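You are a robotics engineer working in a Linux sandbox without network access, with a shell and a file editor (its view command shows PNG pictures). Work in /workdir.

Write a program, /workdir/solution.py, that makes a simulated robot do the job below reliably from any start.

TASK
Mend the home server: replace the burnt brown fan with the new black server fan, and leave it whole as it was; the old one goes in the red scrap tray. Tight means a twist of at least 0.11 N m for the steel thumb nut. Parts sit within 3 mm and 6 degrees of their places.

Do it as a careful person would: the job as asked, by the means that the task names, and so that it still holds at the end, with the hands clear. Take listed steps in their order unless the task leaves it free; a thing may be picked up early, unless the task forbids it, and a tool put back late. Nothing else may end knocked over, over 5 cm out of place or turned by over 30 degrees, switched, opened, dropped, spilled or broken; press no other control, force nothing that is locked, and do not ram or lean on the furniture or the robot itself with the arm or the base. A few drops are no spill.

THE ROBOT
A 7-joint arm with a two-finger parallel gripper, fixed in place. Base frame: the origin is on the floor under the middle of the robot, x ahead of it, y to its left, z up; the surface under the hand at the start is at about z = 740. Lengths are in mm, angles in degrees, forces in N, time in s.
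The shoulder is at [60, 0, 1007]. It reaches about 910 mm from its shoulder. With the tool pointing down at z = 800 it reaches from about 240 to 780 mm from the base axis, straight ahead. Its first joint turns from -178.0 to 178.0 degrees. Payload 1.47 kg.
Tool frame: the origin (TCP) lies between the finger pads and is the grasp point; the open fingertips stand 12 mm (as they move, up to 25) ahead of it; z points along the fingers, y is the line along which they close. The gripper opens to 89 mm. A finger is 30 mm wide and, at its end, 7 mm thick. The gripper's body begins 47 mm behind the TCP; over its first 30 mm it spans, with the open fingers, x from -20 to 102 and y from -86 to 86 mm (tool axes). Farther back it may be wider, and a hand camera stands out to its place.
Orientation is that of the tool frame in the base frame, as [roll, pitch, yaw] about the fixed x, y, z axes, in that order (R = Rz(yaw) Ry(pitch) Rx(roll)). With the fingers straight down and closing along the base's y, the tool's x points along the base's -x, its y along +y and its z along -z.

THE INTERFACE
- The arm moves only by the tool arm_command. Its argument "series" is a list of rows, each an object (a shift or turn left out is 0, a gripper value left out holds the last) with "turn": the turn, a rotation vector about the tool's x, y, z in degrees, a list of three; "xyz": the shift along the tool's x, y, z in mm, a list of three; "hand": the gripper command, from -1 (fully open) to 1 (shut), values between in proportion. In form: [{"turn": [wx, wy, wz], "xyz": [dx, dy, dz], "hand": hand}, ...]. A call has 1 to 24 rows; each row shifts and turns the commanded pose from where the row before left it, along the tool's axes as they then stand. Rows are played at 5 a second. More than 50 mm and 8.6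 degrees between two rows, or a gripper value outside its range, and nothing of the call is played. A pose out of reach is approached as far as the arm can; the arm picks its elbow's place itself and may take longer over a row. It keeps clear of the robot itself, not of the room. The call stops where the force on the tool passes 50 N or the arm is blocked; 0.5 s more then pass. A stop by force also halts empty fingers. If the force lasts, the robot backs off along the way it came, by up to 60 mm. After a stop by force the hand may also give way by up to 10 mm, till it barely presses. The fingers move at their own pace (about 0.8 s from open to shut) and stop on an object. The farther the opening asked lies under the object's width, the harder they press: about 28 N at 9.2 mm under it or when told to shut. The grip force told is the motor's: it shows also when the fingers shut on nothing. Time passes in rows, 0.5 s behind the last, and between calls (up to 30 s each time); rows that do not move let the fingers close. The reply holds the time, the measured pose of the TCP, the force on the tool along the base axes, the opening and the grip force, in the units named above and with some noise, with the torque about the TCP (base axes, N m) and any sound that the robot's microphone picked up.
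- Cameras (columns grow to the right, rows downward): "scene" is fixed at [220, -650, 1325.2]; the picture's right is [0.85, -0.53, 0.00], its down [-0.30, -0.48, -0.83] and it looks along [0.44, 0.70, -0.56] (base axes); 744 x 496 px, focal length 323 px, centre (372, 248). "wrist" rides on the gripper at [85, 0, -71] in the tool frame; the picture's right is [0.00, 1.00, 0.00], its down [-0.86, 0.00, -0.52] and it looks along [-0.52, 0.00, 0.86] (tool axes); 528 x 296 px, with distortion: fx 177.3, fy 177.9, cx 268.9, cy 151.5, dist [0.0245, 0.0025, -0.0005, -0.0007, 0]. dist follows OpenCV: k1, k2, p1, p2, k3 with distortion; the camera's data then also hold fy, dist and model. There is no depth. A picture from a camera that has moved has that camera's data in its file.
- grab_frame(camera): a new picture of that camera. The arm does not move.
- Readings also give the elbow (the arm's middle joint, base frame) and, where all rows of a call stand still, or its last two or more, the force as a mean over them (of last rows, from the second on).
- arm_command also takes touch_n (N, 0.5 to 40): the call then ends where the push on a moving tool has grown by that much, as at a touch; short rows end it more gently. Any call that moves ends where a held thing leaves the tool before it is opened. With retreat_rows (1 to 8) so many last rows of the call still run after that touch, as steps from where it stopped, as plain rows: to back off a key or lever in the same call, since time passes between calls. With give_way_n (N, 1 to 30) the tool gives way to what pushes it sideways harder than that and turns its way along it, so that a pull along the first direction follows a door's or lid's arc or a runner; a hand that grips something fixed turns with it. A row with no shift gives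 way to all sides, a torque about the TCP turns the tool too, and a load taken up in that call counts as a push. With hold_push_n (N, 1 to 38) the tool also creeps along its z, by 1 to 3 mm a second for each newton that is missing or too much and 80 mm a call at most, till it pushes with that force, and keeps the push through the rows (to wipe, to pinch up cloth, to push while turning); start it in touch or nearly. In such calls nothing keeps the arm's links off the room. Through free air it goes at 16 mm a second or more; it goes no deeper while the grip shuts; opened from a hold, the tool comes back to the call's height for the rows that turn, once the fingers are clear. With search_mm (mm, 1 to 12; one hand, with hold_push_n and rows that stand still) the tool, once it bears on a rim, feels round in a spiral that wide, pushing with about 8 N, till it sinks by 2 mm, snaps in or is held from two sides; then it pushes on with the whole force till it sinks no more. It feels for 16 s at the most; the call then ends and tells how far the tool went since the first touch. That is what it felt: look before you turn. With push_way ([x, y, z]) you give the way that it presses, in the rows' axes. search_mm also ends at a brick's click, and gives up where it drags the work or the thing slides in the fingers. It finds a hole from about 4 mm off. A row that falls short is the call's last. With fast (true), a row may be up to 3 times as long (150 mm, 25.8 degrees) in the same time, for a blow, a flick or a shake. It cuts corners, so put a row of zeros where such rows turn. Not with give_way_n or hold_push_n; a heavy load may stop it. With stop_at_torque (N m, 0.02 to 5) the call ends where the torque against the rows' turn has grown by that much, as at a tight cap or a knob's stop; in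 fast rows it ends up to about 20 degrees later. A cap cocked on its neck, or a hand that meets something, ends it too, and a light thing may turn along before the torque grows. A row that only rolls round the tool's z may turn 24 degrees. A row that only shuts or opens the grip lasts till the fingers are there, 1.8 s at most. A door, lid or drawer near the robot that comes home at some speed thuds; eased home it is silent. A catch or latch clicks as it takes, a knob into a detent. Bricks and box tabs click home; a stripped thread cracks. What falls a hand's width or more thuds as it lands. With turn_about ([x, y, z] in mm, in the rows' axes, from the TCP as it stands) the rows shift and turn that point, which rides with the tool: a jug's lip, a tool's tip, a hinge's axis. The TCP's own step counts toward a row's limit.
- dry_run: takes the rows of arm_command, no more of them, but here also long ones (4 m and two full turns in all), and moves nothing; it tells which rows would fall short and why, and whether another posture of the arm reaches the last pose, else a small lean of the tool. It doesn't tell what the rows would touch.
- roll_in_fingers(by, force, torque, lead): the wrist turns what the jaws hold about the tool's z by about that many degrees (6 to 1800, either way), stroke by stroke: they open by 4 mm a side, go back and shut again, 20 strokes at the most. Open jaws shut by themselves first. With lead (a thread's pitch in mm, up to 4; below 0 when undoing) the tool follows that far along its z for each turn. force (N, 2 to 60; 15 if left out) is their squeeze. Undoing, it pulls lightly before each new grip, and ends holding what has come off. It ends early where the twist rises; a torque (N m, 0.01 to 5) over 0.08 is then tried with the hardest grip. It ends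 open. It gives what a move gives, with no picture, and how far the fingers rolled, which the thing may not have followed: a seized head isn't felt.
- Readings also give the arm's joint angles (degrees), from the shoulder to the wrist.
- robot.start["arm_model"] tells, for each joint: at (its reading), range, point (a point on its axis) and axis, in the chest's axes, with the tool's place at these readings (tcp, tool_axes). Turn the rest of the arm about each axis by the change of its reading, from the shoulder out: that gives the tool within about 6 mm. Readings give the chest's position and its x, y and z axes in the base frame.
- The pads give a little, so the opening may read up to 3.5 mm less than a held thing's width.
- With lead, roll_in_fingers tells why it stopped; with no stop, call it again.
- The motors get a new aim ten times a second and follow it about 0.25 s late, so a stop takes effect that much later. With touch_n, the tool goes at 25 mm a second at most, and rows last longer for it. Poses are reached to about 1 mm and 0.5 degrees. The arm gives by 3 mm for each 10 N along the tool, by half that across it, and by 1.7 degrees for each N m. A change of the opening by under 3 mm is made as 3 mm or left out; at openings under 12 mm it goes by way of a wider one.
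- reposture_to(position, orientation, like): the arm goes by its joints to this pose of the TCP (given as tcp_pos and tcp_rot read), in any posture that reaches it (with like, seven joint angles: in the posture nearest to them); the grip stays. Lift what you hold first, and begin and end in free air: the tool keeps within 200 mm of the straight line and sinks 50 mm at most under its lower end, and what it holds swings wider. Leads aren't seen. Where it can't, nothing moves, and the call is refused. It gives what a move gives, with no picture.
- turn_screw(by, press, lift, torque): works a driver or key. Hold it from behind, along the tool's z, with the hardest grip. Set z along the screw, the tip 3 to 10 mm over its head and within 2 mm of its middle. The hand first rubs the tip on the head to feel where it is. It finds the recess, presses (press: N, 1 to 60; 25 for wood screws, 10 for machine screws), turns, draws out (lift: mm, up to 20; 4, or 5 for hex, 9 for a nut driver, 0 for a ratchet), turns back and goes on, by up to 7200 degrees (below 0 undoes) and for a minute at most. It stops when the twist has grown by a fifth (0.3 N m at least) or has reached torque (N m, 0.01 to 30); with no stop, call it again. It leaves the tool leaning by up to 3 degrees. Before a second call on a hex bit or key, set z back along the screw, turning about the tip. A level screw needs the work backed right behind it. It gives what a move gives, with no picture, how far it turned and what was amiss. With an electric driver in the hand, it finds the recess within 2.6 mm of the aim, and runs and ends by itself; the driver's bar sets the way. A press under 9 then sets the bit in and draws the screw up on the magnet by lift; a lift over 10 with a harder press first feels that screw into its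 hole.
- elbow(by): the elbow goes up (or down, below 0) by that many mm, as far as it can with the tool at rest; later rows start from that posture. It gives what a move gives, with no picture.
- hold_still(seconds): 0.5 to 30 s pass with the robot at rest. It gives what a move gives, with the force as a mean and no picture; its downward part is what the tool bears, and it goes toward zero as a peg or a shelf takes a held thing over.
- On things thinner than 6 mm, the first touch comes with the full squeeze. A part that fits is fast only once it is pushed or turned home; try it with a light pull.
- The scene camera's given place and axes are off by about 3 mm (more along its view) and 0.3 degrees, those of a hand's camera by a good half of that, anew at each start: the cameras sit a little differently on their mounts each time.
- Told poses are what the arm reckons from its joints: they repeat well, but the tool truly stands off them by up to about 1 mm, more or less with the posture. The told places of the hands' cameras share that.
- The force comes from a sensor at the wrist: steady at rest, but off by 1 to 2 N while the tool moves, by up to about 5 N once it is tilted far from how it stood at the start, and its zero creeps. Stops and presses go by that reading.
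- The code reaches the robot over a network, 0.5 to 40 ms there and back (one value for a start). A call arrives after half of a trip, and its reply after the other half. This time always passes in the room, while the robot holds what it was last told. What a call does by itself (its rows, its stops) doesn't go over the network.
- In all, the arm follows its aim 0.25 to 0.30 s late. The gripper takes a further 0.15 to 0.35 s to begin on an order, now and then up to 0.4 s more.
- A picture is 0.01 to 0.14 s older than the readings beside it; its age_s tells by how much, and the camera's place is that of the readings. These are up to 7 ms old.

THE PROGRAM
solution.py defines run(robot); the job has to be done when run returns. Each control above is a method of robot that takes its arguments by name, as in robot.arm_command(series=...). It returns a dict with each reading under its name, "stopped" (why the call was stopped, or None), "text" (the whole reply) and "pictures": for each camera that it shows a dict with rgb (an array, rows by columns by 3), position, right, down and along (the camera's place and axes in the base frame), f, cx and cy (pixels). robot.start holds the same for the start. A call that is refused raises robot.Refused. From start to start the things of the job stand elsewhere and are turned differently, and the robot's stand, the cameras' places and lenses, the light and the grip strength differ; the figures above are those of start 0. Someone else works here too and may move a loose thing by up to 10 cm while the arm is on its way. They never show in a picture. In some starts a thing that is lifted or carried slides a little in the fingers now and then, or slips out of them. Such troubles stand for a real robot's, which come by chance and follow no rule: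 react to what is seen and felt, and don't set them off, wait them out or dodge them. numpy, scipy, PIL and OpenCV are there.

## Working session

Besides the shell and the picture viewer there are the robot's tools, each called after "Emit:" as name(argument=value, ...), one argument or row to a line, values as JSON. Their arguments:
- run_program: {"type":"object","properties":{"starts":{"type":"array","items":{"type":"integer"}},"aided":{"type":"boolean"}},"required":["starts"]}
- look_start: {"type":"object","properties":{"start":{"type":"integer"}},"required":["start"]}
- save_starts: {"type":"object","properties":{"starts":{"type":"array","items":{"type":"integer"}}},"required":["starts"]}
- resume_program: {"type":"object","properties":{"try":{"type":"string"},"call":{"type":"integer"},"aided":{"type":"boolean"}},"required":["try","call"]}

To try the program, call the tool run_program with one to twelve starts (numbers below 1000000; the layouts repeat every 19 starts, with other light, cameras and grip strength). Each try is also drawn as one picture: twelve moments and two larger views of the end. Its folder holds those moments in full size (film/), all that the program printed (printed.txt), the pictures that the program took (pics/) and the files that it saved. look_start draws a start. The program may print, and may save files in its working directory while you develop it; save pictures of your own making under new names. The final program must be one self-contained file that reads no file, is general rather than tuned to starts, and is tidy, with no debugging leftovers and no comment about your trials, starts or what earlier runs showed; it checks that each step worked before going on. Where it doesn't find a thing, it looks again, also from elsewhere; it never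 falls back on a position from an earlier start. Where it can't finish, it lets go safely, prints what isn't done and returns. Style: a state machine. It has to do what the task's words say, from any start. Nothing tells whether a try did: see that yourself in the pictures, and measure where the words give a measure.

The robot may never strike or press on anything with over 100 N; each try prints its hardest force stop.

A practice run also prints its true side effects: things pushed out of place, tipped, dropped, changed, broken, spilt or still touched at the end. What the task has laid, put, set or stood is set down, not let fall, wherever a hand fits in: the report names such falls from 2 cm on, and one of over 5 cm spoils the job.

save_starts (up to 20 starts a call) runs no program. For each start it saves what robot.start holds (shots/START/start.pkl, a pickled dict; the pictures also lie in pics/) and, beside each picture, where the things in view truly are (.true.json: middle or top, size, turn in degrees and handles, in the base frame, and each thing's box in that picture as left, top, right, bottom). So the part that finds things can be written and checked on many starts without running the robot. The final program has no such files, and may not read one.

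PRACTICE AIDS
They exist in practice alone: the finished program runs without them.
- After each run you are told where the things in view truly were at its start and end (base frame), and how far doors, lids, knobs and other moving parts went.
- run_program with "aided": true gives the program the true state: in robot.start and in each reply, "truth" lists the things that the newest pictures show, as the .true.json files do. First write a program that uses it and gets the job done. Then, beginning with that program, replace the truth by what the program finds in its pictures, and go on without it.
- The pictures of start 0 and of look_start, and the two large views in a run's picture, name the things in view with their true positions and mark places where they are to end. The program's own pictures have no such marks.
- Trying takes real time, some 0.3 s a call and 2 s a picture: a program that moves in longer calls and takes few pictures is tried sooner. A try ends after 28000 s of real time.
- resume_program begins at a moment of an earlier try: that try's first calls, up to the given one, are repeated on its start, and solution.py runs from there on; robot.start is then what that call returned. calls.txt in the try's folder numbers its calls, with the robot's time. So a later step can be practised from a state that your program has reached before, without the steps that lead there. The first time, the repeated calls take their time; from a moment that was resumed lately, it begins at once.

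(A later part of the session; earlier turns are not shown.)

```bash
cd /workdir; sed -n 1,430p dev/src/f_job.py
```

```text
# ---------------------------------------------------------------- the job

@dataclass(eq=False)
class Kind:
    """A kind of part. Gripped `width` wide, it has the TCP `hold` over its underside; it is seen by a face
    `mark` over its underside, and that is `seat` over the table when it is fitted."""
    size: tuple
    height: float
    width: float
    opening: float
    hold: float
    mark: float
    seat: float
    skin: Skin


NUT = Kind((NUT_WIDTH, NUT_WIDTH), NUT_HEIGHT, NUT_WIDTH, 36, 27.0, NUT_HEIGHT, BAR_SEAT + BAR_PLATE,
           Skin.of_turned_steel(NUT_PROFILE))
BAR = Kind(BAR_SIZE, HANDLE_TOP, HANDLE_SIZE[1], 30, 30.0, BAR_PLATE, BAR_SEAT,
           Skin.of_blocks(((*BAR_SIZE, BAR_PLATE), (BAR_PLATE - HANDLE_TOP) / 2),
                          ((*HANDLE_SIZE, HANDLE_TOP - BAR_PLATE), BAR_PLATE / 2)))
FAN = Kind(FAN_SIZE, FAN_HEIGHT, FAN_SIZE[1], 44, 45.0, FAN_HEIGHT, FAN_SEAT,
           Skin.of_blocks(((*FAN_SIZE, FAN_HEIGHT), 0)))

TRAVEL = 120.0
SURVEY = 150.0
LOOK = 200.0
OVERVIEW = 345.0
LEANS = (0, -22, 22, 45, 56, 64)
TILTS = (-40, 40)
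STROKE = 200.0
STROKE_LEAD = PITCH * STROKE / 360
LOOSE_NUT_RISE = 5.0
SEATED_TORQUE = 0.12
TIGHT_TORQUE = 0.2
PATIENCE = 12


@dataclass(eq=False)
class Part:
    """`place` is one of: server, hand, table, tray, lost. The fields from `hold` on tell how it sits in the hand."""
    name: str
    kind: Kind
    place: str
    slot: float = 0.0
    tight: bool = True
    frame: Frame = None
    body: Body = None
    misses: list = field(default_factory=list)
    hold: float = 0.0
    offset: float = 0.0
    skew: float = 0.0
    flipped: bool = False
    tries_left: int = 0


@dataclass
class Grip:
    """A way to take a part as it lies, and the slant of the hand in which to lay it down again."""
    cost: float
    pose: Pose
    width: float
    opening: float
    skew: float
    goal: Pose


def place_pads(middle, width, slack, points, faces, beyond, relief):
    """The places of the TCP, turned like `middle`, that set the pads on two faces of a part, and their costs.

    `points` are those of the part between the pads, and `beyond` those that the fingers have to miss."""
    aside, depth, margin = np.reshape(np.meshgrid(range(-20, 21, 2), (19, 11), (1, 3)), (3, -1))
    axes, tip = middle.axes, finger_tip(width)
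    lowest = axes @ (-np.sign(middle.lean) * FINGER_WIDTH / 2, 0, tip)
    tcps = middle.position - lowest + np.outer(aside, at(towards(middle.facing), 0)) - np.outer(depth, UP)
    hand = np.vstack([hand_outline(width + slack), hand_outline(width)]) @ axes.T
    tcps[:, 2] += np.maximum(margin - relief.clearance(tcps[:, None] + hand), 0)

    def on_pad(some):
        x, _, z = np.moveaxis((some - tcps[:, None]) @ axes, -1, 0)
        return np.minimum(tip - z, FINGER_WIDTH / 2 - np.abs(x))

    x, _, z = np.moveaxis((points - tcps[:, None]) @ axes, -1, 0)
    cover = np.minimum(*(on_pad(face).max(axis=1) for face in faces))
    costs = 0.2 * np.abs(aside) - 5 * margin - 4 * np.minimum(cover, 10) - on_pad(points).mean(axis=1) / 2
    sound = (cover > 2.5) & np.all(z > -18 - np.abs(x) / 4, axis=1) & np.all(on_pad(beyond) < -3, axis=1)
    return tcps[sound], costs[sound]


class Job:
    """The state machine: each state is a method that returns the next one."""

    def __init__(self, robot):
        self.robot = robot
        self.arm = Arm(robot)
        self.mount = np.zeros(6)
        self.table_z = 740.0
        self.server = self.table = self.tray = None
        self.stations, self.surveys = {}, {}
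        self.air = 0.0
        self.nuts = [Part(name, NUT, 'server', side * STUD_SPAN / 2)
                     for name, side in (('left nut', -1), ('right nut', 1))]
        self.bar = Part('bar', BAR, 'server')
        self.old_fan = Part('burnt fan', FAN, 'server')
        self.new_fan = Part('new fan', FAN, 'lost')
        self.parts = [*self.nuts, self.bar, self.old_fan, self.new_fan]
        self.part = None
        self.visits = Counter()

    def run(self):
        state = self.find_server
        while state:
            self.visits[state, self.part] += 1
            if state != self.choose and self.visits[state, self.part] > PATIENCE:
                break
            try:
                state = state()
            except Dropped:
                print('%s: the %s slipped' % (state.__name__, self.part.name))
                self.part.place, self.part.frame = 'lost', Frame(self.arm.position, self.arm.pose.facing)
                state = self.recover
            except (Failed, self.robot.Refused) as trouble:
                print('%s: %s' % (state.__name__, trouble))
                state = self.recover
            except Hopeless as trouble:
                print(trouble)
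                break
        if state:
            self.give_up()

    # ------------------------------------------------------------ looking

    def z(self, height):
        return self.table_z + height

    def snap(self):
        view = View(self.robot.grab_frame(camera='wrist')['pictures']['wrist'], self.mount)
        view.hide_fingers(self.arm.position, self.arm.axes, self.arm.opening)
        if self.arm.holding:
            length = BAR_SIZE[0] / 2 if self.part.kind is BAR else 22
            corners = [(x, y, z) for x in (-length, length) for y in np.array((-0.5, 0.5)) * (self.arm.opening + 5)
                       for z in (self.part.kind.hold + 5, self.part.kind.hold - self.part.kind.mark - 2)]
            view.hide(self.arm.position + np.array(corners) @ self.arm.axes.T)
        return view

    def look(self, pose, opening=None):
        self.travel(pose, opening)
        return self.snap()

    def rise(self):
        """Takes the hand up over everything that stands on the table."""
        here = self.arm.pose
        high = here.at_height(max(here.z, self.z(TRAVEL)))
        if here.z < high.z - 1 or here.lean > STRONG_LEAN:
            self.arm.move(high, self.arm.eased(high), step=20)

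    def travel(self, pose, opening=None):
        here, way = self.arm.pose, [pose]
        if distance(here.point, pose.point) > 12 or abs(wrap(here.facing - pose.facing)) > 12:
            self.rise()
            high = pose.at_height(max(pose.z, self.z(TRAVEL)))
            way = [self.arm.eased(high), high, pose]
            if not self.arm.reaches_all_along(way):
                inner = self.arm.shoulder[:2] + 580 * towards(self.arm.bearing((here.point + pose.point) / 2))
                way.insert(0, replace(way[0], point=inner, z=max(here.z, high.z)))
        self.arm.move(*way, step=25 if self.arm.holding else 35, opening=opening)

    def overview(self, bearing, radius=560.0):
        point = self.arm.shoulder[:2] + min(radius, 620.0) * towards(bearing)
        return Pose(point, self.z(OVERVIEW), bearing, 20)

    def station(self, u, height=TRAVEL, turn=180):
        return Pose(self.server.point(u), self.z(height), self.server.yaw + turn)

    def high_station(self):
        return self.overview(self.arm.bearing(self.server.origin), self.arm.radius(self.server.origin) - 30)

    def locate(self, u, turn=180):
        """Hovers over a place on the bar's line and finds the server anew; returns the view from there."""
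        for _ in range(5):
            view = self.look(self.station(u, turn=turn))
            found = self.stations[round(u), turn].find(view, self.server)
            if found is None:
                found = self.stations['high'].find(self.look(self.high_station()), self.server)
                if found is None:
                    raise Failed('the server is not where it was')
                self.server = found
                continue
            settled = distance(found.point(u), self.server.point(u)) < 2 and abs(found.yaw - self.server.yaw) < 1
            self.server = found
            if settled:
                return view
        raise Failed('the server could not be located')

    def map_table(self, spread=22):
        middle = self.high_station()
        side = 1 if self.arm.bearing(self.arm.position) > middle.facing else -1
        views = [self.look(self.overview(middle.facing + swing * spread, self.arm.radius(middle.point)),
                           None if self.arm.holding else FULL_OPENING) for swing in (side, 0, -side)]
        self.table = Table(views, self.server, self.table_z)

    def relief(self):
        """What is known to stand on the table, but for the part in question."""
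        blocks = [(self.server.moved(u, v), size, height) for u, v, *size, height in CASE_BLOCKS]
        blocks += [(self.server.moved(u), FAN_SIZE, FAN_SEAT + FAN_HEIGHT) for u in FAN_SLOTS if u != self.old_fan.slot]
        if self.tray:
            length, width = TRAY_SIZE
            blocks += [(self.tray, TRAY_SIZE, TRAY_FLOOR)]
            blocks += [(self.tray.moved(side * length / 2), (6, width), TRAY_RIM) for side in (-1, 1)]
            blocks += [(self.tray.moved(0, side * width / 2), (length, 6), TRAY_RIM) for side in (-1, 1)]
        for part in self.parts:
            if part is not self.part and part.place in ('server', 'table', 'tray'):
                frame, level = (self.server.moved(part.slot), part.kind.seat) if part.place == 'server' else (part.frame, 0)
                blocks += [(frame, part.kind.size, level + part.kind.mark)]
                blocks += [(frame, HANDLE_SIZE, level + HANDLE_TOP)] * (part.kind is BAR)
        return Relief(self.table, blocks)

    def lookout(self, point, height, facing=None):
        """The pose nearest to one over the point that is in reach and clear of tall things."""
        bearing, relief = self.arm.bearing(point), self.relief()
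        if facing is None:
            facing = bearing + (90 if self.arm.twist(self.arm.position, self.arm.pose.facing) > 0 else -90)
        for inward in range(0, 400, 15):
            pose = Pose(point - inward * towards(bearing), self.z(height), facing)
            if self.arm.reaches(pose) and relief.clearance(pose.hand(FULL_OPENING)) > 15:
                return pose
        raise Failed('there is no pose to look from')

    def survey(self, frame, height):
        """Views of a place from four sides."""
        sides = [frame.moved(0, v, turn) for turn, v in ((180, -60), (180, 60), (0, 60), (0, -60))]
        if abs(wrap(self.arm.pose.facing - frame.yaw)) < 90:
            return [self.look(self.lookout(side.point(30), height, side.yaw), FULL_OPENING) for side in sides[::-1]][::-1]
        return [self.look(self.lookout(side.point(30), height, side.yaw), FULL_OPENING) for side in sides]

    def survey_server(self):
        """Plans of the server from four sides, without the places of the nuts."""
        middle = self.server.moved(0, CASE_OFFSET)
        views = self.survey(middle, SURVEY)
        for view, nut in product(views, self.nuts):
            view.hide(at(self.server.point(nut.slot), self.z(NUT.seat + NUT_HEIGHT / 2)) + 1.25 * NUT.skin.points)
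        return [Plan(view, middle, self.z(20), (260, 230), 1.0) for view in views]

    def paint(self, rgb):
        """How well each colour suits the part in question."""
        if self.part is self.bar:
            return blueness(rgb)
        if self.part is self.old_fan:
            return brownness(rgb)
        if self.part is self.new_fan:
            return self.table.darkness(rgb) * (1 - brownness(rgb))
        return greyness(rgb) * (1 - self.table.darkness(rgb))

    def spot(self, view, guess, within):
        """The frame of the part, if it stands upright on the table near the guess."""
        part = self.part
        z = self.z(part.kind.mark)
        if part.kind is FAN:
            frame = find_fan(view, guess, z, within)
        elif part.kind is BAR:
            frame = find_bar(view, guess, z, within)
        else:
            point = find_nut(view, guess.origin, z, within)
            frame = None if point is None else Frame(point)
        if frame is None:
            return None
        outline = frame.corners(np.multiply(part.kind.size, 0.8))
        if self.relief().height(np.vstack([outline, frame.origin])).any() or not self.table.read(self.table.top, frame.origin):
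            return None
        plan = Plan(view, frame, z, 40, 1.0)
        middle = box(plan.u, plan.v, *part.kind.size) < -2
        beside = plan.seen & (box(plan.u, plan.v, *part.kind.size) > 8)
        suits = self.paint(plan.rgb)[middle].mean() > 0.4
        return frame if suits and self.table.shows_bare(plan)[beside].mean() > 0.25 else None

    def offset_in_hand(self, part, view):
        """How far the held part seems to sit along the tool's x, or None."""
        view = View(view.picture, self.mount)
        hand = Frame(self.arm.position, self.arm.pose.facing)
        z = self.arm.position[2] - part.kind.hold + part.kind.mark
        if part.kind is NUT:
            point = find_nut(view, hand.origin, z, 10)
        elif part.kind is FAN:
            frame = find_fan(view, hand.moved(0, 0, 180 * part.flipped), z, 14, 0)
            point = frame and frame.origin
        else:
            frame, score = find_shape(view, hand.moved(STUD_SPAN / 2), z, 12, 0, bar_hole_shape, 10, blueness, 0.1, (0.4,))
            point = frame.point(-STUD_SPAN / 2) if score > 0.5 else None
        return None if point is None else float(hand.local(point)[0])

    # ------------------------------------------------------------ getting to know the scene

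    def find_server(self):
        """Finds the blue bar between its nuts, and makes sure of it from a second viewpoint."""
        around, z = self.arm.shoulder[:2], self.z(BAR_SEAT + 8)
        sightings = [entry for picture in self.robot.start['pictures'].values()
                     for entry in find_clamped_bars(View(picture), around, z, 780, 2)]
        sightings = [frame for frame, _ in sorted(sightings, key=lambda entry: -entry[1])]
        first = self.arm.bearing(self.arm.position)
        bearings = [self.arm.bearing(frame.origin) for frame in sightings[:2]]
        bearings += [first + swing for swing in (-35, 0, -70, 35, -100)]
        self.arm.move(self.arm.pose.at_height(max(self.arm.pose.z, self.z(OVERVIEW))), opening=FULL_OPENING)
        for bearing in bearings:
            pose = self.overview(bearing)
            found = find_clamped_bars(self.look(pose), pose.point, z, 350, 1)
            if not found or found[0][1] < 0.7:
                continue
            frame = found[0][0]
            second = self.look(self.overview(self.arm.bearing(frame.origin) + 12))
            again = find_clamped_bars(second, frame.origin, z, 30, 1)
            if again and again[0][1] > 0.75 and distance(again[0][0].origin, frame.origin) < 15:
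                tangent = self.arm.bearing(frame.origin) - 90
                self.server = Frame(again[0][0].origin, tangent + wrap(again[0][0].yaw - tangent, 180))
                return self.calibrate
        raise Hopeless('The server is not to be seen.')

    def calibrate(self):
        """Views both nuts from all round and touches one; that fixes the camera's mount, the studs and the height."""
        left, right = (nut.slot for nut in self.nuts)
        sightings = []

        def sight(pose, within):
            view = self.look(pose)
            points = [find_nut(view, self.server.point(u), self.z(NUT_TOP), within) for u in (left, right)]
            sightings.extend((view.picture, side, view.project(at(point, self.z(NUT_TOP))))
                             for side, point in zip((-1, 1), points) if point is not None)
            return view, points

        _, points = sight(self.station(0, TRAVEL + 40, 90), 22)
        if any(point is None for point in points) or abs(distance(*points) - STUD_SPAN) > 12:
            raise Failed('the two nuts are not to be seen')
        self.server = Frame(np.mean(points, axis=0), self.server.yaw + wrap(heading(points[1] - points[0]) - self.server.yaw))
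        for u in (right, left):
            sight(self.station(u, turn=0), 12)
        views = {(round(u), turn): sight(self.station(u, turn=turn), 12)[0]
                 for u, turn in ((0, 0), (0, 180), (right, 180), (left, 180))}
        if len(sightings) < 8:
            raise Failed('the nuts were seen too seldom')
        self.mount, self.server, _ = calibrate(sightings, self.server, self.z(NUT_TOP))
        self.table_z = self.touch_top(left, NUT_TOP) - NUT_TOP
        self.mount, self.server, misfit = calibrate(sightings, self.server, self.z(NUT_TOP))
        if misfit > 0.5:
            raise Failed('the views of the nuts disagree')
        for key, view in views.items():
            view.remount(self.mount)
            self.stations[key] = Likeness(view, self.server, self.z(30))
        self.map_table()
        self.stations['high'] = Likeness(self.table.views[1], self.server, self.z(30))
        self.tray = self.seek_tray()
        return self.choose

    def touch_top(self, u, height):
        """The level of something on the bar's line, expected at that height, felt with the shut fingers."""
        facing = self.arm.pose.facing
        pose = Pose(self.server.point(u), self.z(height + FINGER_TIP + 14), facing)
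        self.travel(pose.at_height(self.z(TRAVEL)), 0)
        self.arm.move(pose)
        if not self.arm.feel(pose.z - 24, 3):
            raise Failed('nothing was felt under the fingers')
        top = self.arm.position[2] - FINGER_TIP + 0.5
        self.arm.move(pose.at_height(self.z(TRAVEL)))
        return top

    # ------------------------------------------------------------ what comes next

    def choose(self):
        if self.arm.contorted() and self.visits[self.unwind, self.part] < 4:
            return self.unwind
        if self.part and self.part.place == 'hand':
            return self.use_for(self.part)
        if self.part and self.part.place == 'lost':
            return self.search_nearby if self.part.frame else self.search_table
        if NUT not in self.surveys or self.old_fan.place == 'tray' and FAN not in self.surveys:
            return self.memorise
        if self.old_fan.place == 'server':
            self.part = next(part for part in (*self.nuts, self.bar, self.old_fan) if part.place == 'server')
            return {NUT: self.undo_nut, BAR: self.lift_bar, FAN: self.pull_fan}[self.part.kind]
        for self.part in (self.old_fan, self.new_fan, self.bar, *self.nuts):
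            if self.part.place in ('table', 'lost'):
                return self.fetch if self.part.place == 'table' else self.choose
            if not self.part.tight:
                return self.tighten_nut
        return self.inspect

    def use_for(self, part):
        if part is self.old_fan:
            return self.scrap_fan
        if part.tries_left == 0:
            return self.park
        part.tries_left -= 1
        return {NUT: self.fit_nut, BAR: self.fit_bar, FAN: self.fit_fan}[part.kind]

    def memorise(self):
        """Notes how the server looks, whole for the nuts and open for the fan, to tell later what fell into it."""
        self.travel(self.station(0), FULL_OPENING)
        self.locate(0)
        self.surveys[FAN if self.old_fan.place == 'tray' else NUT] = self.survey_server()
        return self.choose

    def recover(self):
        """Gets the hand clear after a setback."""
        if not self.arm.holding and self.arm.opening > 3 and self.arm.reading['finger_force'] > 5:
            self.arm.set_fingers(self.arm.opening + 12)
        with suppress(Failed):
            self.rise()
        return self.choose if self.table else self.find_server

    def unwind(self):
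        """Brings the arm back into its plain posture, high over the table's near edge."""
        bearing = self.arm.bearing(self.server.origin)
        with suppress(Failed):
            self.arm.move(self.arm.pose.at_height(self.z(LOOK)))
        for lean in (0, 30, 50):
            with suppress(self.robot.Refused):
                self.arm.unwind(Pose(self.arm.shoulder[:2] + 520 * towards(bearing), self.z(OVERVIEW + 60), bearing, lean))
                break
        return self.choose

    # ------------------------------------------------------------ taking and leaving parts

    def lower_round(self, pose, opening, above=22):
        """Lowers the open fingers round a part, ready to stop at a touch."""
        self.travel(pose.at_height(pose.z + above), opening)
        if self.arm.feel(pose.z, 6, step=4) and self.arm.position[2] > pose.z + 2.5:
            raise Failed('the fingers met something beside the %s' % self.part.name)

    def now_holds(self, hold, tries_left=0, skew=0.0):
        part = self.part
        self.arm.holding, part.place = True, 'hand'
        part.hold, part.offset, part.skew, part.tries_left = hold, 0.0, skew, tries_left
```

```bash
cd /workdir; sed -n '431,$p' dev/src/f_job.py
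```

```text
    def take(self, tries_left=0):
        """Grips the part between the fingers and notes how it sits."""
        part = self.part
        if not self.arm.grip(part.kind.width):
            raise Failed('the fingers did not close on the %s' % part.name)
        self.now_holds(part.kind.hold, tries_left)
        part.offset = self.offset_in_hand(part, self.snap()) or 0.0

    def pull_out(self, place):
        """Lifts the gripped part off its place; one that sticks is left there."""
        if self.arm.feel(self.arm.pose.z + 20, 10, step=3):
            self.let_go(place)
            raise Failed('the %s sticks' % self.part.name)

    def set_down(self, pose, above=20):
        """Lowers the held part till it stands, at about the pose's height."""
        self.travel(pose.at_height(pose.z + above))
        if not self.arm.feel(pose.z - 20, 3, step=2):
            raise Failed('the %s found nothing to stand on' % self.part.name)

    def let_go(self, place, slack=16):
        part, pose = self.part, self.arm.pose
        if pose.tilt:
            self.arm.move(pose.at_height(pose.z + 6))
        self.arm.set_fingers(self.arm.opening + slack)
        part.place, part.frame = place, Frame(pose.point, pose.facing).moved(part.offset, 0, 180 * part.flipped)
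        if pose.tilt:
            self.arm.move(Pose(pose.point - 25 * pose.axes[:2, 2], pose.z + 25, pose.facing))
        self.rise()

    def parking(self, near, width, skew, roomy=False):
        """The pose over bare table nearest to a given one, with room for the part and the hand; or None.

        A roomy place lets the part tip over, and the hand slant across the arm, where the wrist is at ease."""
        table, relief = self.table, self.relief()
        room, headroom = table.room(table.bare & (relief.height(table.xy) == 0)), table.room(~table.tall)
        points = table.xy[::3, ::3].reshape(-1, 2)
        points = points[table.read(room, points) > 25]
        radius = np.linalg.norm(points - self.arm.shoulder[:2], axis=1)
        bearing = np.degrees(np.arctan2(*(points - self.arm.shoulder[:2]).T[::-1]))
        length = np.linspace(-0.5, 0.5, 9)[:, None] * self.part.kind.size[0]
        turns, costs = range(-180, 180, 15), []
        for turn in turns:
            ends = points[:, None] + length * towards(near.facing + turn + skew)
            clearance = np.minimum(table.read(room, ends).min(axis=1), table.read(room, points) - 10)
            twist = np.abs(wrap(near.facing + turn - bearing))
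            cost = (np.linalg.norm(points - near.point, axis=1) + abs(turn) + 8 * np.maximum(twist - 110, 0)
                    + 12 * np.maximum(42 + 20 * roomy - clearance, 0) + 5 * np.maximum(140 - table.read(headroom, points), 0))
            if roomy:
                cost += 3 * np.maximum(np.abs(radius - 530) - 50, 0)
                cost += 5 * np.maximum(np.abs(twist - (0 if near.tilt else 85)) - 20, 0)
            costs.append(np.where((clearance > 15) & (radius > 380) & (radius < 700), cost, np.inf))
        hand = hand_outline(width + 20)
        low = self.z(2 - (hand @ near.axes[2]).min())
        for choice in np.argsort(costs, axis=None)[:3000]:
            turn, index = divmod(choice, len(points))
            pose = replace(near, point=points[index], z=low, facing=near.facing + turns[turn])
            if np.isinf(costs[turn][index]):
                break
            if (relief.clearance(pose.position + hand @ pose.axes.T) > 0 and self.works_at(pose)
                    and self.arm.reaches(pose.at_height(self.z(SURVEY)))):
                return pose
        return None

    def clear_parking(self):
        """Hovers over a parking place and makes sure that it is still bare; returns its pose."""
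        part, near = self.part, replace(self.arm.pose, lean=0, tilt=0)
        for _ in range(4):
            pose = self.parking(near, self.arm.opening, part.skew)
            if pose is None:
                raise Hopeless('There is no room on the table for the %s.' % part.name)
            view = self.look(pose.at_height(max(self.z(TRAVEL), self.arm.pose.z)))
            half = (max(part.kind.size[0] / 2 + 10, 28), 30)
            plan = Plan(view, Frame(pose.point, pose.facing + part.skew), self.table_z, half, 2.0)
            taken = opened(plan.seen & ~self.table.shows_bare(plan), 5) > 0
            if not taken.any():
                break
            self.table.bare &= Frame(plan.xy[taken].mean(axis=0)).gap(self.table.xy, (0, 0)) > 45
        return pose

    def park(self):
        """Stands the held part on the table."""
        self.set_down(self.clear_parking().at_height(self.z(self.part.hold)))
        self.let_go('table')
        return self.choose

    def grasp_for(self, part):
        """The best upright pose that takes a part from the table ready for fitting, or None."""
        frame, kind, relief = part.frame, part.kind, self.relief()
        if kind is NUT:
            facings = [self.arm.bearing(frame.origin) + twist for twist in (100, 70, 35, 0, -35, -70, -100)]
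        else:
            facings = sorted((frame.yaw, frame.yaw + 180), key=lambda facing: abs(self.arm.twist(frame.origin, facing)) > 100)
        for pose in (Pose(frame.origin, self.z(kind.hold), facing) for facing in facings):
            if (abs(self.arm.twist(pose.point, pose.facing)) < 150 and self.arm.reaches(pose.at_height(self.z(TRAVEL)))
                    and min(relief.clearance(pose.hand(kind.opening + more)) for more in (0, 8)) > 1):
                return pose
        return None

    def fetch(self):
        """Takes a part from the table, looking again till it lies where the hand is."""
        part = self.part
        for _ in range(6):
            grasp = self.grasp_for(part)
            pose = grasp or self.lookout(part.frame.origin, TRAVEL)
            close = distance(self.arm.position, pose.point) < 15
            height = grasp.z + 45 if grasp and close else self.z(TRAVEL)
            view = self.look(pose.at_height(height), 60 if part.kind is FAN else 44)
            found = self.spot(view, part.frame, 20) or self.spot(view, part.frame, 110)
            if found is None:
                part.place = 'lost'
                return self.search_nearby
            if part.kind is not FAN:
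                found = Frame(found.origin, part.frame.yaw + wrap(found.yaw - part.frame.yaw, 180) * (part.kind is BAR))
            steady = distance(found.origin, part.frame.origin) < 3 and abs(wrap(found.yaw - part.frame.yaw)) < 4
            part.frame = found
            if close and steady:
                break
        else:
            raise Failed('the %s does not hold still' % part.name)
        grasp = self.grasp_for(part)
        if grasp is None:
            part.body = Body(at(found.origin, self.z(part.kind.height / 2)),
                             Rotation.from_euler('z', found.yaw, degrees=True).as_matrix())
            return self.shift
        part.flipped = abs(wrap(grasp.facing - part.frame.yaw)) > 135
        self.lower_round(grasp, part.kind.opening)
        self.take(tries_left=2)
        self.arm.move(grasp.at_height(self.z(TRAVEL)), step=20)
        return self.choose

    # ------------------------------------------------------------ parts that have gone astray

    def search_nearby(self):
        """Looks for the part on the table round the place where it was last."""
        part = self.part
        if case_gap(self.server, part.frame.origin) == 0:
            return self.search_server
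        if part.kind is FAN:
            view = self.look(self.lookout(part.frame.origin, LOOK), FULL_OPENING)
            if self.found_standing([view], part.frame, 20) or self.found_standing([view], part.frame, 120):
                return self.choose
        return self.examine(part.frame.origin) or self.search_server

    def search_server(self):
        """Looks for the part in its own place, and then all over the server."""
        part = self.part
        u = part.slot if part.kind is NUT else 0
        self.travel(self.station(u), FULL_OPENING)
        if self.in_place(self.locate(u), LOOSE_NUT_RISE):
            part.place = 'server'
            return self.choose
        plans = self.survey_server()
        foreign = list(map(changed, plans, self.surveys[part.kind])) if part in (*self.nuts, self.new_fan) else None
        places = self.server.moved(0, CASE_OFFSET).point(*np.mgrid[-160:161:4, -132:133:4]).reshape(-1, 2)
        return self.shift if self.found_lying(plans, foreign, places, range(9, 76, 6)) else self.search_table

    def in_place(self, view, rise=0.0):
        """Whether the view shows a nut on its stud, risen by so much, or a fan the right way round in its socket."""
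        part = self.part
        place, z = self.server.moved(part.slot, 0, self.air), self.z(part.kind.seat + part.kind.mark)
        if part.kind is NUT:
            return find_nut(view, place.origin, z + rise, 7) is not None
        seen = find_fan(view, place, z, 8, 10) if part.kind is FAN else None
        return seen is not None and distance(seen.origin, place.origin) < 2.5

    def search_table(self):
        """Looks over the whole table, from other places each time, and then closely at whatever might be the part."""
        part = self.part
        self.map_table((22, 34, 12)[(self.visits[self.search_table, part] - 1) % 3])
        relief = self.relief()
        places = self.table.patches(self.paint, part.kind.height + 5)
        places = [point for point in places if relief.height(point) <= TRAY_FLOOR]
        if part.kind is FAN and any(self.found_standing(self.table.views, Frame(point), 50) for point in places[:8]):
            return self.choose
        for point in places[:4]:
            state = self.examine(point)
            if state:
                return state
        raise Failed('the %s is not to be seen within reach' % part.name)

    def examine(self, point):
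        """Views a place on the table from all round; returns the next state if the part lies near it."""
        part, table, relief = self.part, self.table, self.relief()
        places = point + np.mgrid[-112:113:4, -112:113:4].reshape(2, -1).T
        open_table = table.top & (table.room(~table.tall) > 35)
        places = places[table.read(open_table, places) & (case_gap(self.server, places) > 0)]
        if len(places) == 0:
            return None
        views = self.survey(Frame(point, self.arm.bearing(point) - 90), TRAVEL)
        plans = [Plan(view, Frame(point), self.table_z, 180 + part.kind.size[0] / 2, 1.0) for view in views]
        for plan in plans:
            plan.seen &= table.read(table.room(table.top), plan.xy) > 6
        foreign = None
        if part in (*self.nuts, self.new_fan):
            foreign = [~table.shows_bare(plan) & (relief.veil(plan) < self.z(8)) & (case_gap(self.server, plan.xy) > 2)
                       for plan in plans]
        if not self.found_lying(plans, foreign, places, range(7, 30, 5)):
            return None
        upright = part.kind is FAN or self.slant(part.body.axes) < 40
        return self.choose if upright and self.found_standing(views, part.frame, 12) else self.shift

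    def found_standing(self, views, guess, within):
        for view in views:
            frame = self.spot(view, guess, within)
            if frame:
                self.part.frame, self.part.place = frame, 'table'
                return True
        return False

    def found_lying(self, plans, foreign, places, heights):
        """Fits the part to what has its colour and, where masks of that are given, does not belong there."""
        part, relief = self.part, self.relief()
        paints = [self.paint(plan.rgb) for plan in plans]
        sights = list(map(Sight, plans, paints, foreign or paints, map(relief.veil, plans)))
        body = find_body(sights, part.kind.skin, places, [self.z(height) for height in heights])
        if body and part.kind is NUT:
            body = nut_at_rest(sights, part.kind.skin, body)
        if body and part is self.new_fan:
            body = arrow_up(sights, body)
        if body is None or not any(self.grips(body)):
            return False
        part.body, part.frame = body, Frame(body.centre)
        return True

    def grips(self, body):
        """The ways in which the hand can take the part as it lies."""
        relief, skin = self.relief(), self.part.kind.skin
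        points, normals = body.points(skin), skin.normals @ body.axes.T
        level_axis = body.axes[:, np.argmin(np.abs(body.axes[2]) - (0.3, 0, 0))]
        for facing in heading(level_axis) + np.arange(0, 360, 10):
            closing, twist = at(towards(facing + 90), 0), abs(self.arm.twist(body.centre, facing))
            across = (points - body.centre) @ closing
            between = np.abs(across) < 33
            square, width = normals @ closing * between, np.ptp(across[between])
            if square.max() < 0.7 or not between.all() and abs(closing @ body.axes[:, 0]) < 0.97:
                continue
            middle = body.centre + closing * (across[between].min() + width / 2)
            faces = [points[side * square > square.max() - 0.01] for side in (-1, 1)]
            beyond = points[~between & (np.abs(across) < 55)]
            squared = Rotation.align_vectors(closing, normals[square.argmax()])[0].as_matrix() @ body.axes
            for lean, slack in product(LEANS, (16, 8)):
                pose = Pose(middle[:2], middle[2] + FINGER_TIP / 2, facing, lean)
                if not self.works_at(pose):
                    continue
                tcps, costs = place_pads(pose.at_height(middle[2]), width, slack, points[between], faces, beyond, relief)
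                tried = sum(distance(miss.point, pose.point) < 35 and miss.lean == lean
                            and abs(wrap(miss.facing - facing, 180)) < 15 for miss in self.part.misses)
                costs += np.degrees(np.arccos(min(square.max(), 1))) + 0.2 * width - 1.5 * slack
                costs += 0.05 * twist + 0.15 * abs(lean) + 40 * tried
                if len(tcps):
                    yield from self.ways_to_lay(pose, tcps, costs, width, slack, Body(body.centre, squared))

    def works_at(self, pose):
        return all(self.arm.reaches(each) and self.arm.at_ease(each) for each in (pose, pose.at_height(self.z(TRAVEL))))

    def ways_to_lay(self, pose, tcps, costs, width, slack, body):
        """For each slant of the hand, the grip that leaves the part most upright and lets it sink least."""
        goals = [replace(pose, lean=lean) for lean in LEANS]
        if self.part.kind is BAR and self.slant(body.axes) > 135:
            goals += [replace(pose, lean=0, tilt=tilt) for tilt in TILTS]
        points, hand = body.points(self.part.kind.skin), hand_outline(width)
        skew = heading(body.axes[:, 0] @ pose.axes * (1, -1, 1))
        for goal in goals:
            turn = goal.axes @ pose.axes.T
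            sink = np.min(points @ turn[2]) - tcps @ turn[2] - np.min(hand @ goal.axes[2])
            totals = costs + 5 * np.maximum(sink, 0) + self.slant(turn @ body.axes) ** 2 / 50 + 0.15 * abs(goal.lean)
            tcp = tcps[totals.argmin()]
            yield Grip(totals.min(), replace(pose, point=tcp[:2], z=tcp[2]), width, width + slack, skew, goal)

    def slant(self, axes):
        """How far from upright the part is with its axes like these."""
        rises = np.clip(axes[2], -1, 1)
        if self.part.kind is BAR:
            return np.degrees(np.arccos(rises[2]) + 3 * np.arcsin(abs(rises[0])))
        return 0.0 if self.part is self.old_fan else np.degrees(np.arccos(rises[2]))

    def plan_shift(self):
        """The best grip for which there is a place to lay the part down, and the pose at that place."""
        grips = sorted(self.grips(self.part.body), key=lambda grip: grip.cost)
        if not grips:
            raise Failed('the hand cannot get at the %s' % self.part.name)
        crowded = set()
        for grip in grips:
            slant = grip.goal.lean, grip.goal.tilt
            goal = None if slant in crowded else self.parking(grip.goal, grip.width, grip.skew, roomy=True)
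            if goal:
                return grip, goal
            crowded.add(slant)
        raise Hopeless('There is no room on the table for the %s.' % self.part.name)

    def shift(self):
        """Takes the part as it lies and lays it on open table, turned as far towards upright as the wrist allows."""
        part = self.part
        part.place = 'lost'
        grip, goal = self.plan_shift()
        part.misses.append(grip.pose)
        self.lower_round(grip.pose, grip.opening, above=part.kind.height + 10)
        self.arm.set_fingers(0)
        if not 9 < self.arm.opening < grip.opening - 4:
            raise Failed('the fingers did not close on the %s' % part.name)
        held = (part.body.points(part.kind.skin) - grip.pose.position) @ grip.pose.axes
        held = np.vstack([held, hand_outline(self.arm.opening)])
        upright, taken, laid = (-(held @ axes[2]).min() for axes in (pointing_down(0), grip.pose.axes, goal.axes))
        self.now_holds(upright, skew=grip.skew)
        self.pull_out('lost')
        part.misses.clear()
        carry = self.z(max(TRAVEL, 80 + max(upright, taken, laid)))
        self.arm.move(grip.pose.at_height(carry), step=20)
        if part is self.old_fan:
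            return self.scrap_fan
        self.travel(goal.at_height(carry))
        self.set_down(goal.at_height(self.z(laid)), above=40)
        self.let_go('lost', slack=16 if part.kind is BAR else 10)
        return self.choose

    # ------------------------------------------------------------ taking the server apart

    def at_stroke_start(self, nut, rise, way):
        """Puts the open fingers round a nut on its stud, turned for a stroke (`way` 1 tightens, -1 undoes)."""
        self.travel(self.station(nut.slot), 60)
        view = self.locate(nut.slot)
        point = self.server.point(nut.slot)
        if not self.in_place(view, rise):
            nut.place, nut.frame = 'server' if nut.tight else 'lost', Frame(point)
            raise Failed('the %s is not on its stud' % nut.name)
        self.lower_round(Pose(point, self.z(NUT.seat + NUT.hold + rise), self.arm.bearing(point) + way * STROKE / 2),
                         NUT.opening)

    def wind_back(self, way):
        self.arm.set_fingers(30)
        pose = self.arm.pose
        self.arm.roll(self.arm.twist(pose.point, pose.facing) - way * STROKE / 2)

    def undo_nut(self):
        """Turns a nut off, stroke by stroke, till a light pull shows that it is free."""
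        nut = self.part
        self.at_stroke_start(nut, 0, -1)
        for stroke in range(20):
            if not self.arm.grip(NUT_WIDTH):
                raise Failed('the fingers did not close on the %s' % nut.name)
            nut.tight = False
            self.arm.roll(-STROKE, -STROKE_LEAD * (stroke * STROKE_LEAD < LOOSE_NUT_RISE))
            if stroke >= 9 and self.comes_free():
                self.now_holds(NUT.hold)
                self.arm.move(self.arm.pose.at_height(self.z(TRAVEL)), step=15)
                return self.park
            self.wind_back(-1)
        raise Failed('the %s does not come off' % nut.name)

    def comes_free(self):
        pose, rest = self.arm.pose, self.arm.weight()
        self.arm.move(pose.at_height(pose.z + 1.5))
        if self.arm.weight() - rest < 1.5 and not self.arm.feel(pose.z + 14, 4):
            return True
        self.arm.move(pose)
        return False

    def lift_bar(self):
        self.travel(self.station(0), 60)
        self.locate(0)
        self.bar.flipped = True
        self.lower_round(self.station(0, BAR.seat + BAR.hold), BAR.opening)
        self.take()
        self.pull_out('server')
        self.arm.move(self.station(0), step=15)
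        return self.park

    def pull_fan(self):
        """Tells the burnt fan by its colour and the airflow by the other fans' arrows, then pulls the fan."""
        fan, top = self.old_fan, self.z(FAN_SEAT + FAN_HEIGHT)
        self.travel(self.station(0), 60)
        view = self.locate(0)
        tops = [Plan(view, self.server.moved(u), top, (16, 11), 1.0).rgb for u in FAN_SLOTS]
        warmth = [float(np.mean(rgb[..., 0] - rgb[..., 2])) for rgb in tops]
        if max(warmth) - np.median(warmth) < 8:
            raise Failed('no fan looks burnt')
        fan.slot = self.new_fan.slot = FAN_SLOTS[int(np.argmax(warmth))]
        arrows = [find_fan(view, self.server.moved(u), top, 6) for u in FAN_SLOTS if u != fan.slot]
        arrows = [frame for frame in arrows if frame]
        if not arrows:
            raise Failed('the arrows on the sound fans are not to be seen')
        self.air = 180.0 * (abs(wrap(arrows[0].yaw - self.server.yaw)) > 90)
        fan.flipped = self.air == 0
        self.lower_round(self.station(fan.slot, FAN.seat + FAN.hold), FAN.opening)
        self.take()
        self.pull_out('server')
        self.arm.move(self.station(fan.slot), step=15)
        return self.scrap_fan

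    def seek_tray(self):
        for _ in range(2):
            for point in self.table.patches(redness, 90):
                for view in self.table.views:
                    tray = find_tray(view, Frame(point), self.z(TRAY_RIM - 8), 60)
                    if tray:
                        return tray
            self.map_table()
        raise Failed('the tray is not to be seen')

    def tray_pose(self):
        """The most upright pose that stands the held fan well inside the tray."""
        heights = [self.z(TRAY_FLOOR + self.old_fan.hold), self.z(TRAVEL)]
        here, relief, best = self.arm.pose, self.relief(), None
        for inward in (0, 14):
            point = self.tray.origin - inward * towards(self.arm.bearing(self.tray.origin))
            for turn in (0, 90, 180, 270):
                pose = self.arm.leaning(point, heights, self.tray.yaw + turn)
                twist = self.arm.twist(point, self.tray.yaw + turn)
                if pose and abs(twist) < 140:
                    cost = (10 * abs(pose.lean) + inward + 0.1 * abs(twist - self.arm.twist(here.point, here.facing))
                            + 200 * (relief.clearance(pose.hand(FULL_OPENING - 20)) < 0))
                    if best is None or cost < best[0]:
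                        best = (cost, pose)
        if best is None:
            raise Hopeless('The tray is out of reach.')
        return best[1]

    def scrap_fan(self):
        """Stands the burnt fan in the tray."""
        self.tray = self.tray or self.seek_tray()
        for _ in range(5):
            view = self.look(self.tray_pose().at_height(self.z(TRAVEL)))
            found = find_tray(view, self.tray, self.z(TRAY_RIM - 4), 120)
            if found is None:
                self.map_table()
                self.tray = self.seek_tray()
                continue
            steady = distance(found.origin, self.tray.origin) < 12 and abs(wrap(found.yaw - self.tray.yaw, 180)) < 10
            self.tray = found
            if steady:
                break
        else:
            raise Failed('the tray does not hold still')
        pose = self.tray_pose()
        self.set_down(pose)
        if self.arm.position[2] > pose.z + 15:
            raise Failed('the burnt fan met the rim of the tray')
        self.let_go('tray')
        self.check_tray(self.snap())
        return self.choose

    def check_tray(self, view):
        plan = Plan(view, self.tray, self.z(TRAY_RIM), np.divide(TRAY_SIZE, 2), 1.0)
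        if np.sum(brownness(plan.rgb) * plan.seen) < 250:
            self.part, self.old_fan.place = self.old_fan, 'lost'
            raise Failed('the burnt fan is not in the tray')

    # ------------------------------------------------------------ putting it together

    def insert(self, part, turn, rim, rest, force):
        """Lowers the held part into its place; `rim` and `rest` are its underside's heights at first contact and home."""
        view = self.locate(0 if part.kind is FAN else part.slot, turn)
        offset, hold = self.offset_in_hand(part, view), part.kind.hold
        if offset is not None and (part.kind is BAR or offset < part.offset):
            part.offset = offset
        elif offset is not None:
            camera = (view.position - self.arm.position) @ self.arm.axes
            hold += (offset - part.offset) * (hold - part.kind.mark - camera[2]) / (camera[0] - offset)
        facing = self.server.yaw + turn
        pose = Pose(self.server.point(part.slot) - part.offset * towards(facing), self.z(rim + hold + 12), facing)
        self.arm.move(pose.at_height(self.z(TRAVEL)), pose, step=15)
        touched = self.arm.feel(self.z(rest + part.kind.hold - 4), force)
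        if touched and self.arm.position[2] > self.z(rest + hold + 3):
            self.arm.feel_in(8)
        if not touched or self.arm.position[2] > self.z(rim + hold - 4):
            raise Failed('the %s did not go in' % part.name)

    def fit_fan(self):
        fan = self.new_fan
        turn = round(self.air + 180 * fan.flipped) % 360
        self.insert(fan, turn, FAN.seat + 14, FAN.seat, 5)
        self.arm.feel(self.arm.aim[2] - 6, 12)
        self.let_go('lost')
        if not self.in_place(self.locate(0, turn)):
            raise Failed('the new fan does not sit in its socket')
        fan.place = 'server'
        return self.choose

    def fit_bar(self):
        self.insert(self.bar, 180 * self.bar.flipped, NUT_TOP, BAR.seat, 5)
        self.let_go('lost')
        if abs(self.touch_top(0, BAR.seat + HANDLE_TOP) - self.z(BAR.seat + HANDLE_TOP)) > 2:
            raise Failed('the bar does not sit on its studs')
        self.bar.place = 'server'
        return self.choose

    def fit_nut(self):
        self.insert(self.part, 180, NUT_TOP, NUT.seat + LOOSE_NUT_RISE, 4)
        self.let_go('server')
        return self.tighten_nut

    def tighten_nut(self):
        """Runs a nut down with a light grip, tightens it with a hard one, and feels that it is home."""
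        nut = self.part
        self.at_stroke_start(nut, LOOSE_NUT_RISE, 1)
        for stroke in range(20):
            if not self.arm.grip(NUT_WIDTH, light=True):
                raise Failed('the fingers did not close on the %s' % nut.name)
            if self.arm.roll(STROKE, STROKE_LEAD * (stroke * STROKE_LEAD < LOOSE_NUT_RISE), stop_at_torque=SEATED_TORQUE):
                break
            self.wind_back(1)
        else:
            raise Failed('the %s does not take its thread' % nut.name)
        self.wind_back(0)
        self.arm.grip(NUT_WIDTH)
        self.arm.roll(70, per_row=3, stop_at_torque=TIGHT_TORQUE)
        tight = 'torque' in str(self.arm.reading['stopped']) or self.arm.reading['wrist_torque'][2] > 0.16
        self.arm.set_fingers(NUT.opening)
        if not tight or abs(self.touch_top(nut.slot, NUT_TOP) - self.z(NUT_TOP)) > 1.5:
            raise Failed('the %s is not home yet' % nut.name)
        nut.tight = True
        return self.choose

    # ------------------------------------------------------------ the end

    def inspect(self):
        """Looks into the tray once more and takes the hand clear."""
        view = self.look(self.lookout(self.tray.origin, LOOK), FULL_OPENING)
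        self.tray = find_tray(view, self.tray, self.z(TRAY_RIM - 4), 120) or self.tray
        self.check_tray(view)
        self.travel(self.high_station())
        print('Done: the new fan is in, the bar is clamped, and the burnt fan is in the tray.')

    def give_up(self):
        """Tells what is left to do, stands down whatever is held and takes the hand clear."""
        wanted = {part: 'tray' if part is self.old_fan else 'server' for part in self.parts}
        print('Not done: ' + '; '.join('the %s is not %s' % (part.name, 'tight' if part.place == place else 'in the ' + place)
                                       for part, place in wanted.items() if part.place != place or not part.tight))
        for step in (self.park if self.arm.holding else self.recover, self.recover):
            try:
                step()
            except (Dropped, Failed, Hopeless, self.robot.Refused) as trouble:
                print('%s: %s' % (step.__name__, trouble))


def run(robot):
    Job(robot).run()
```

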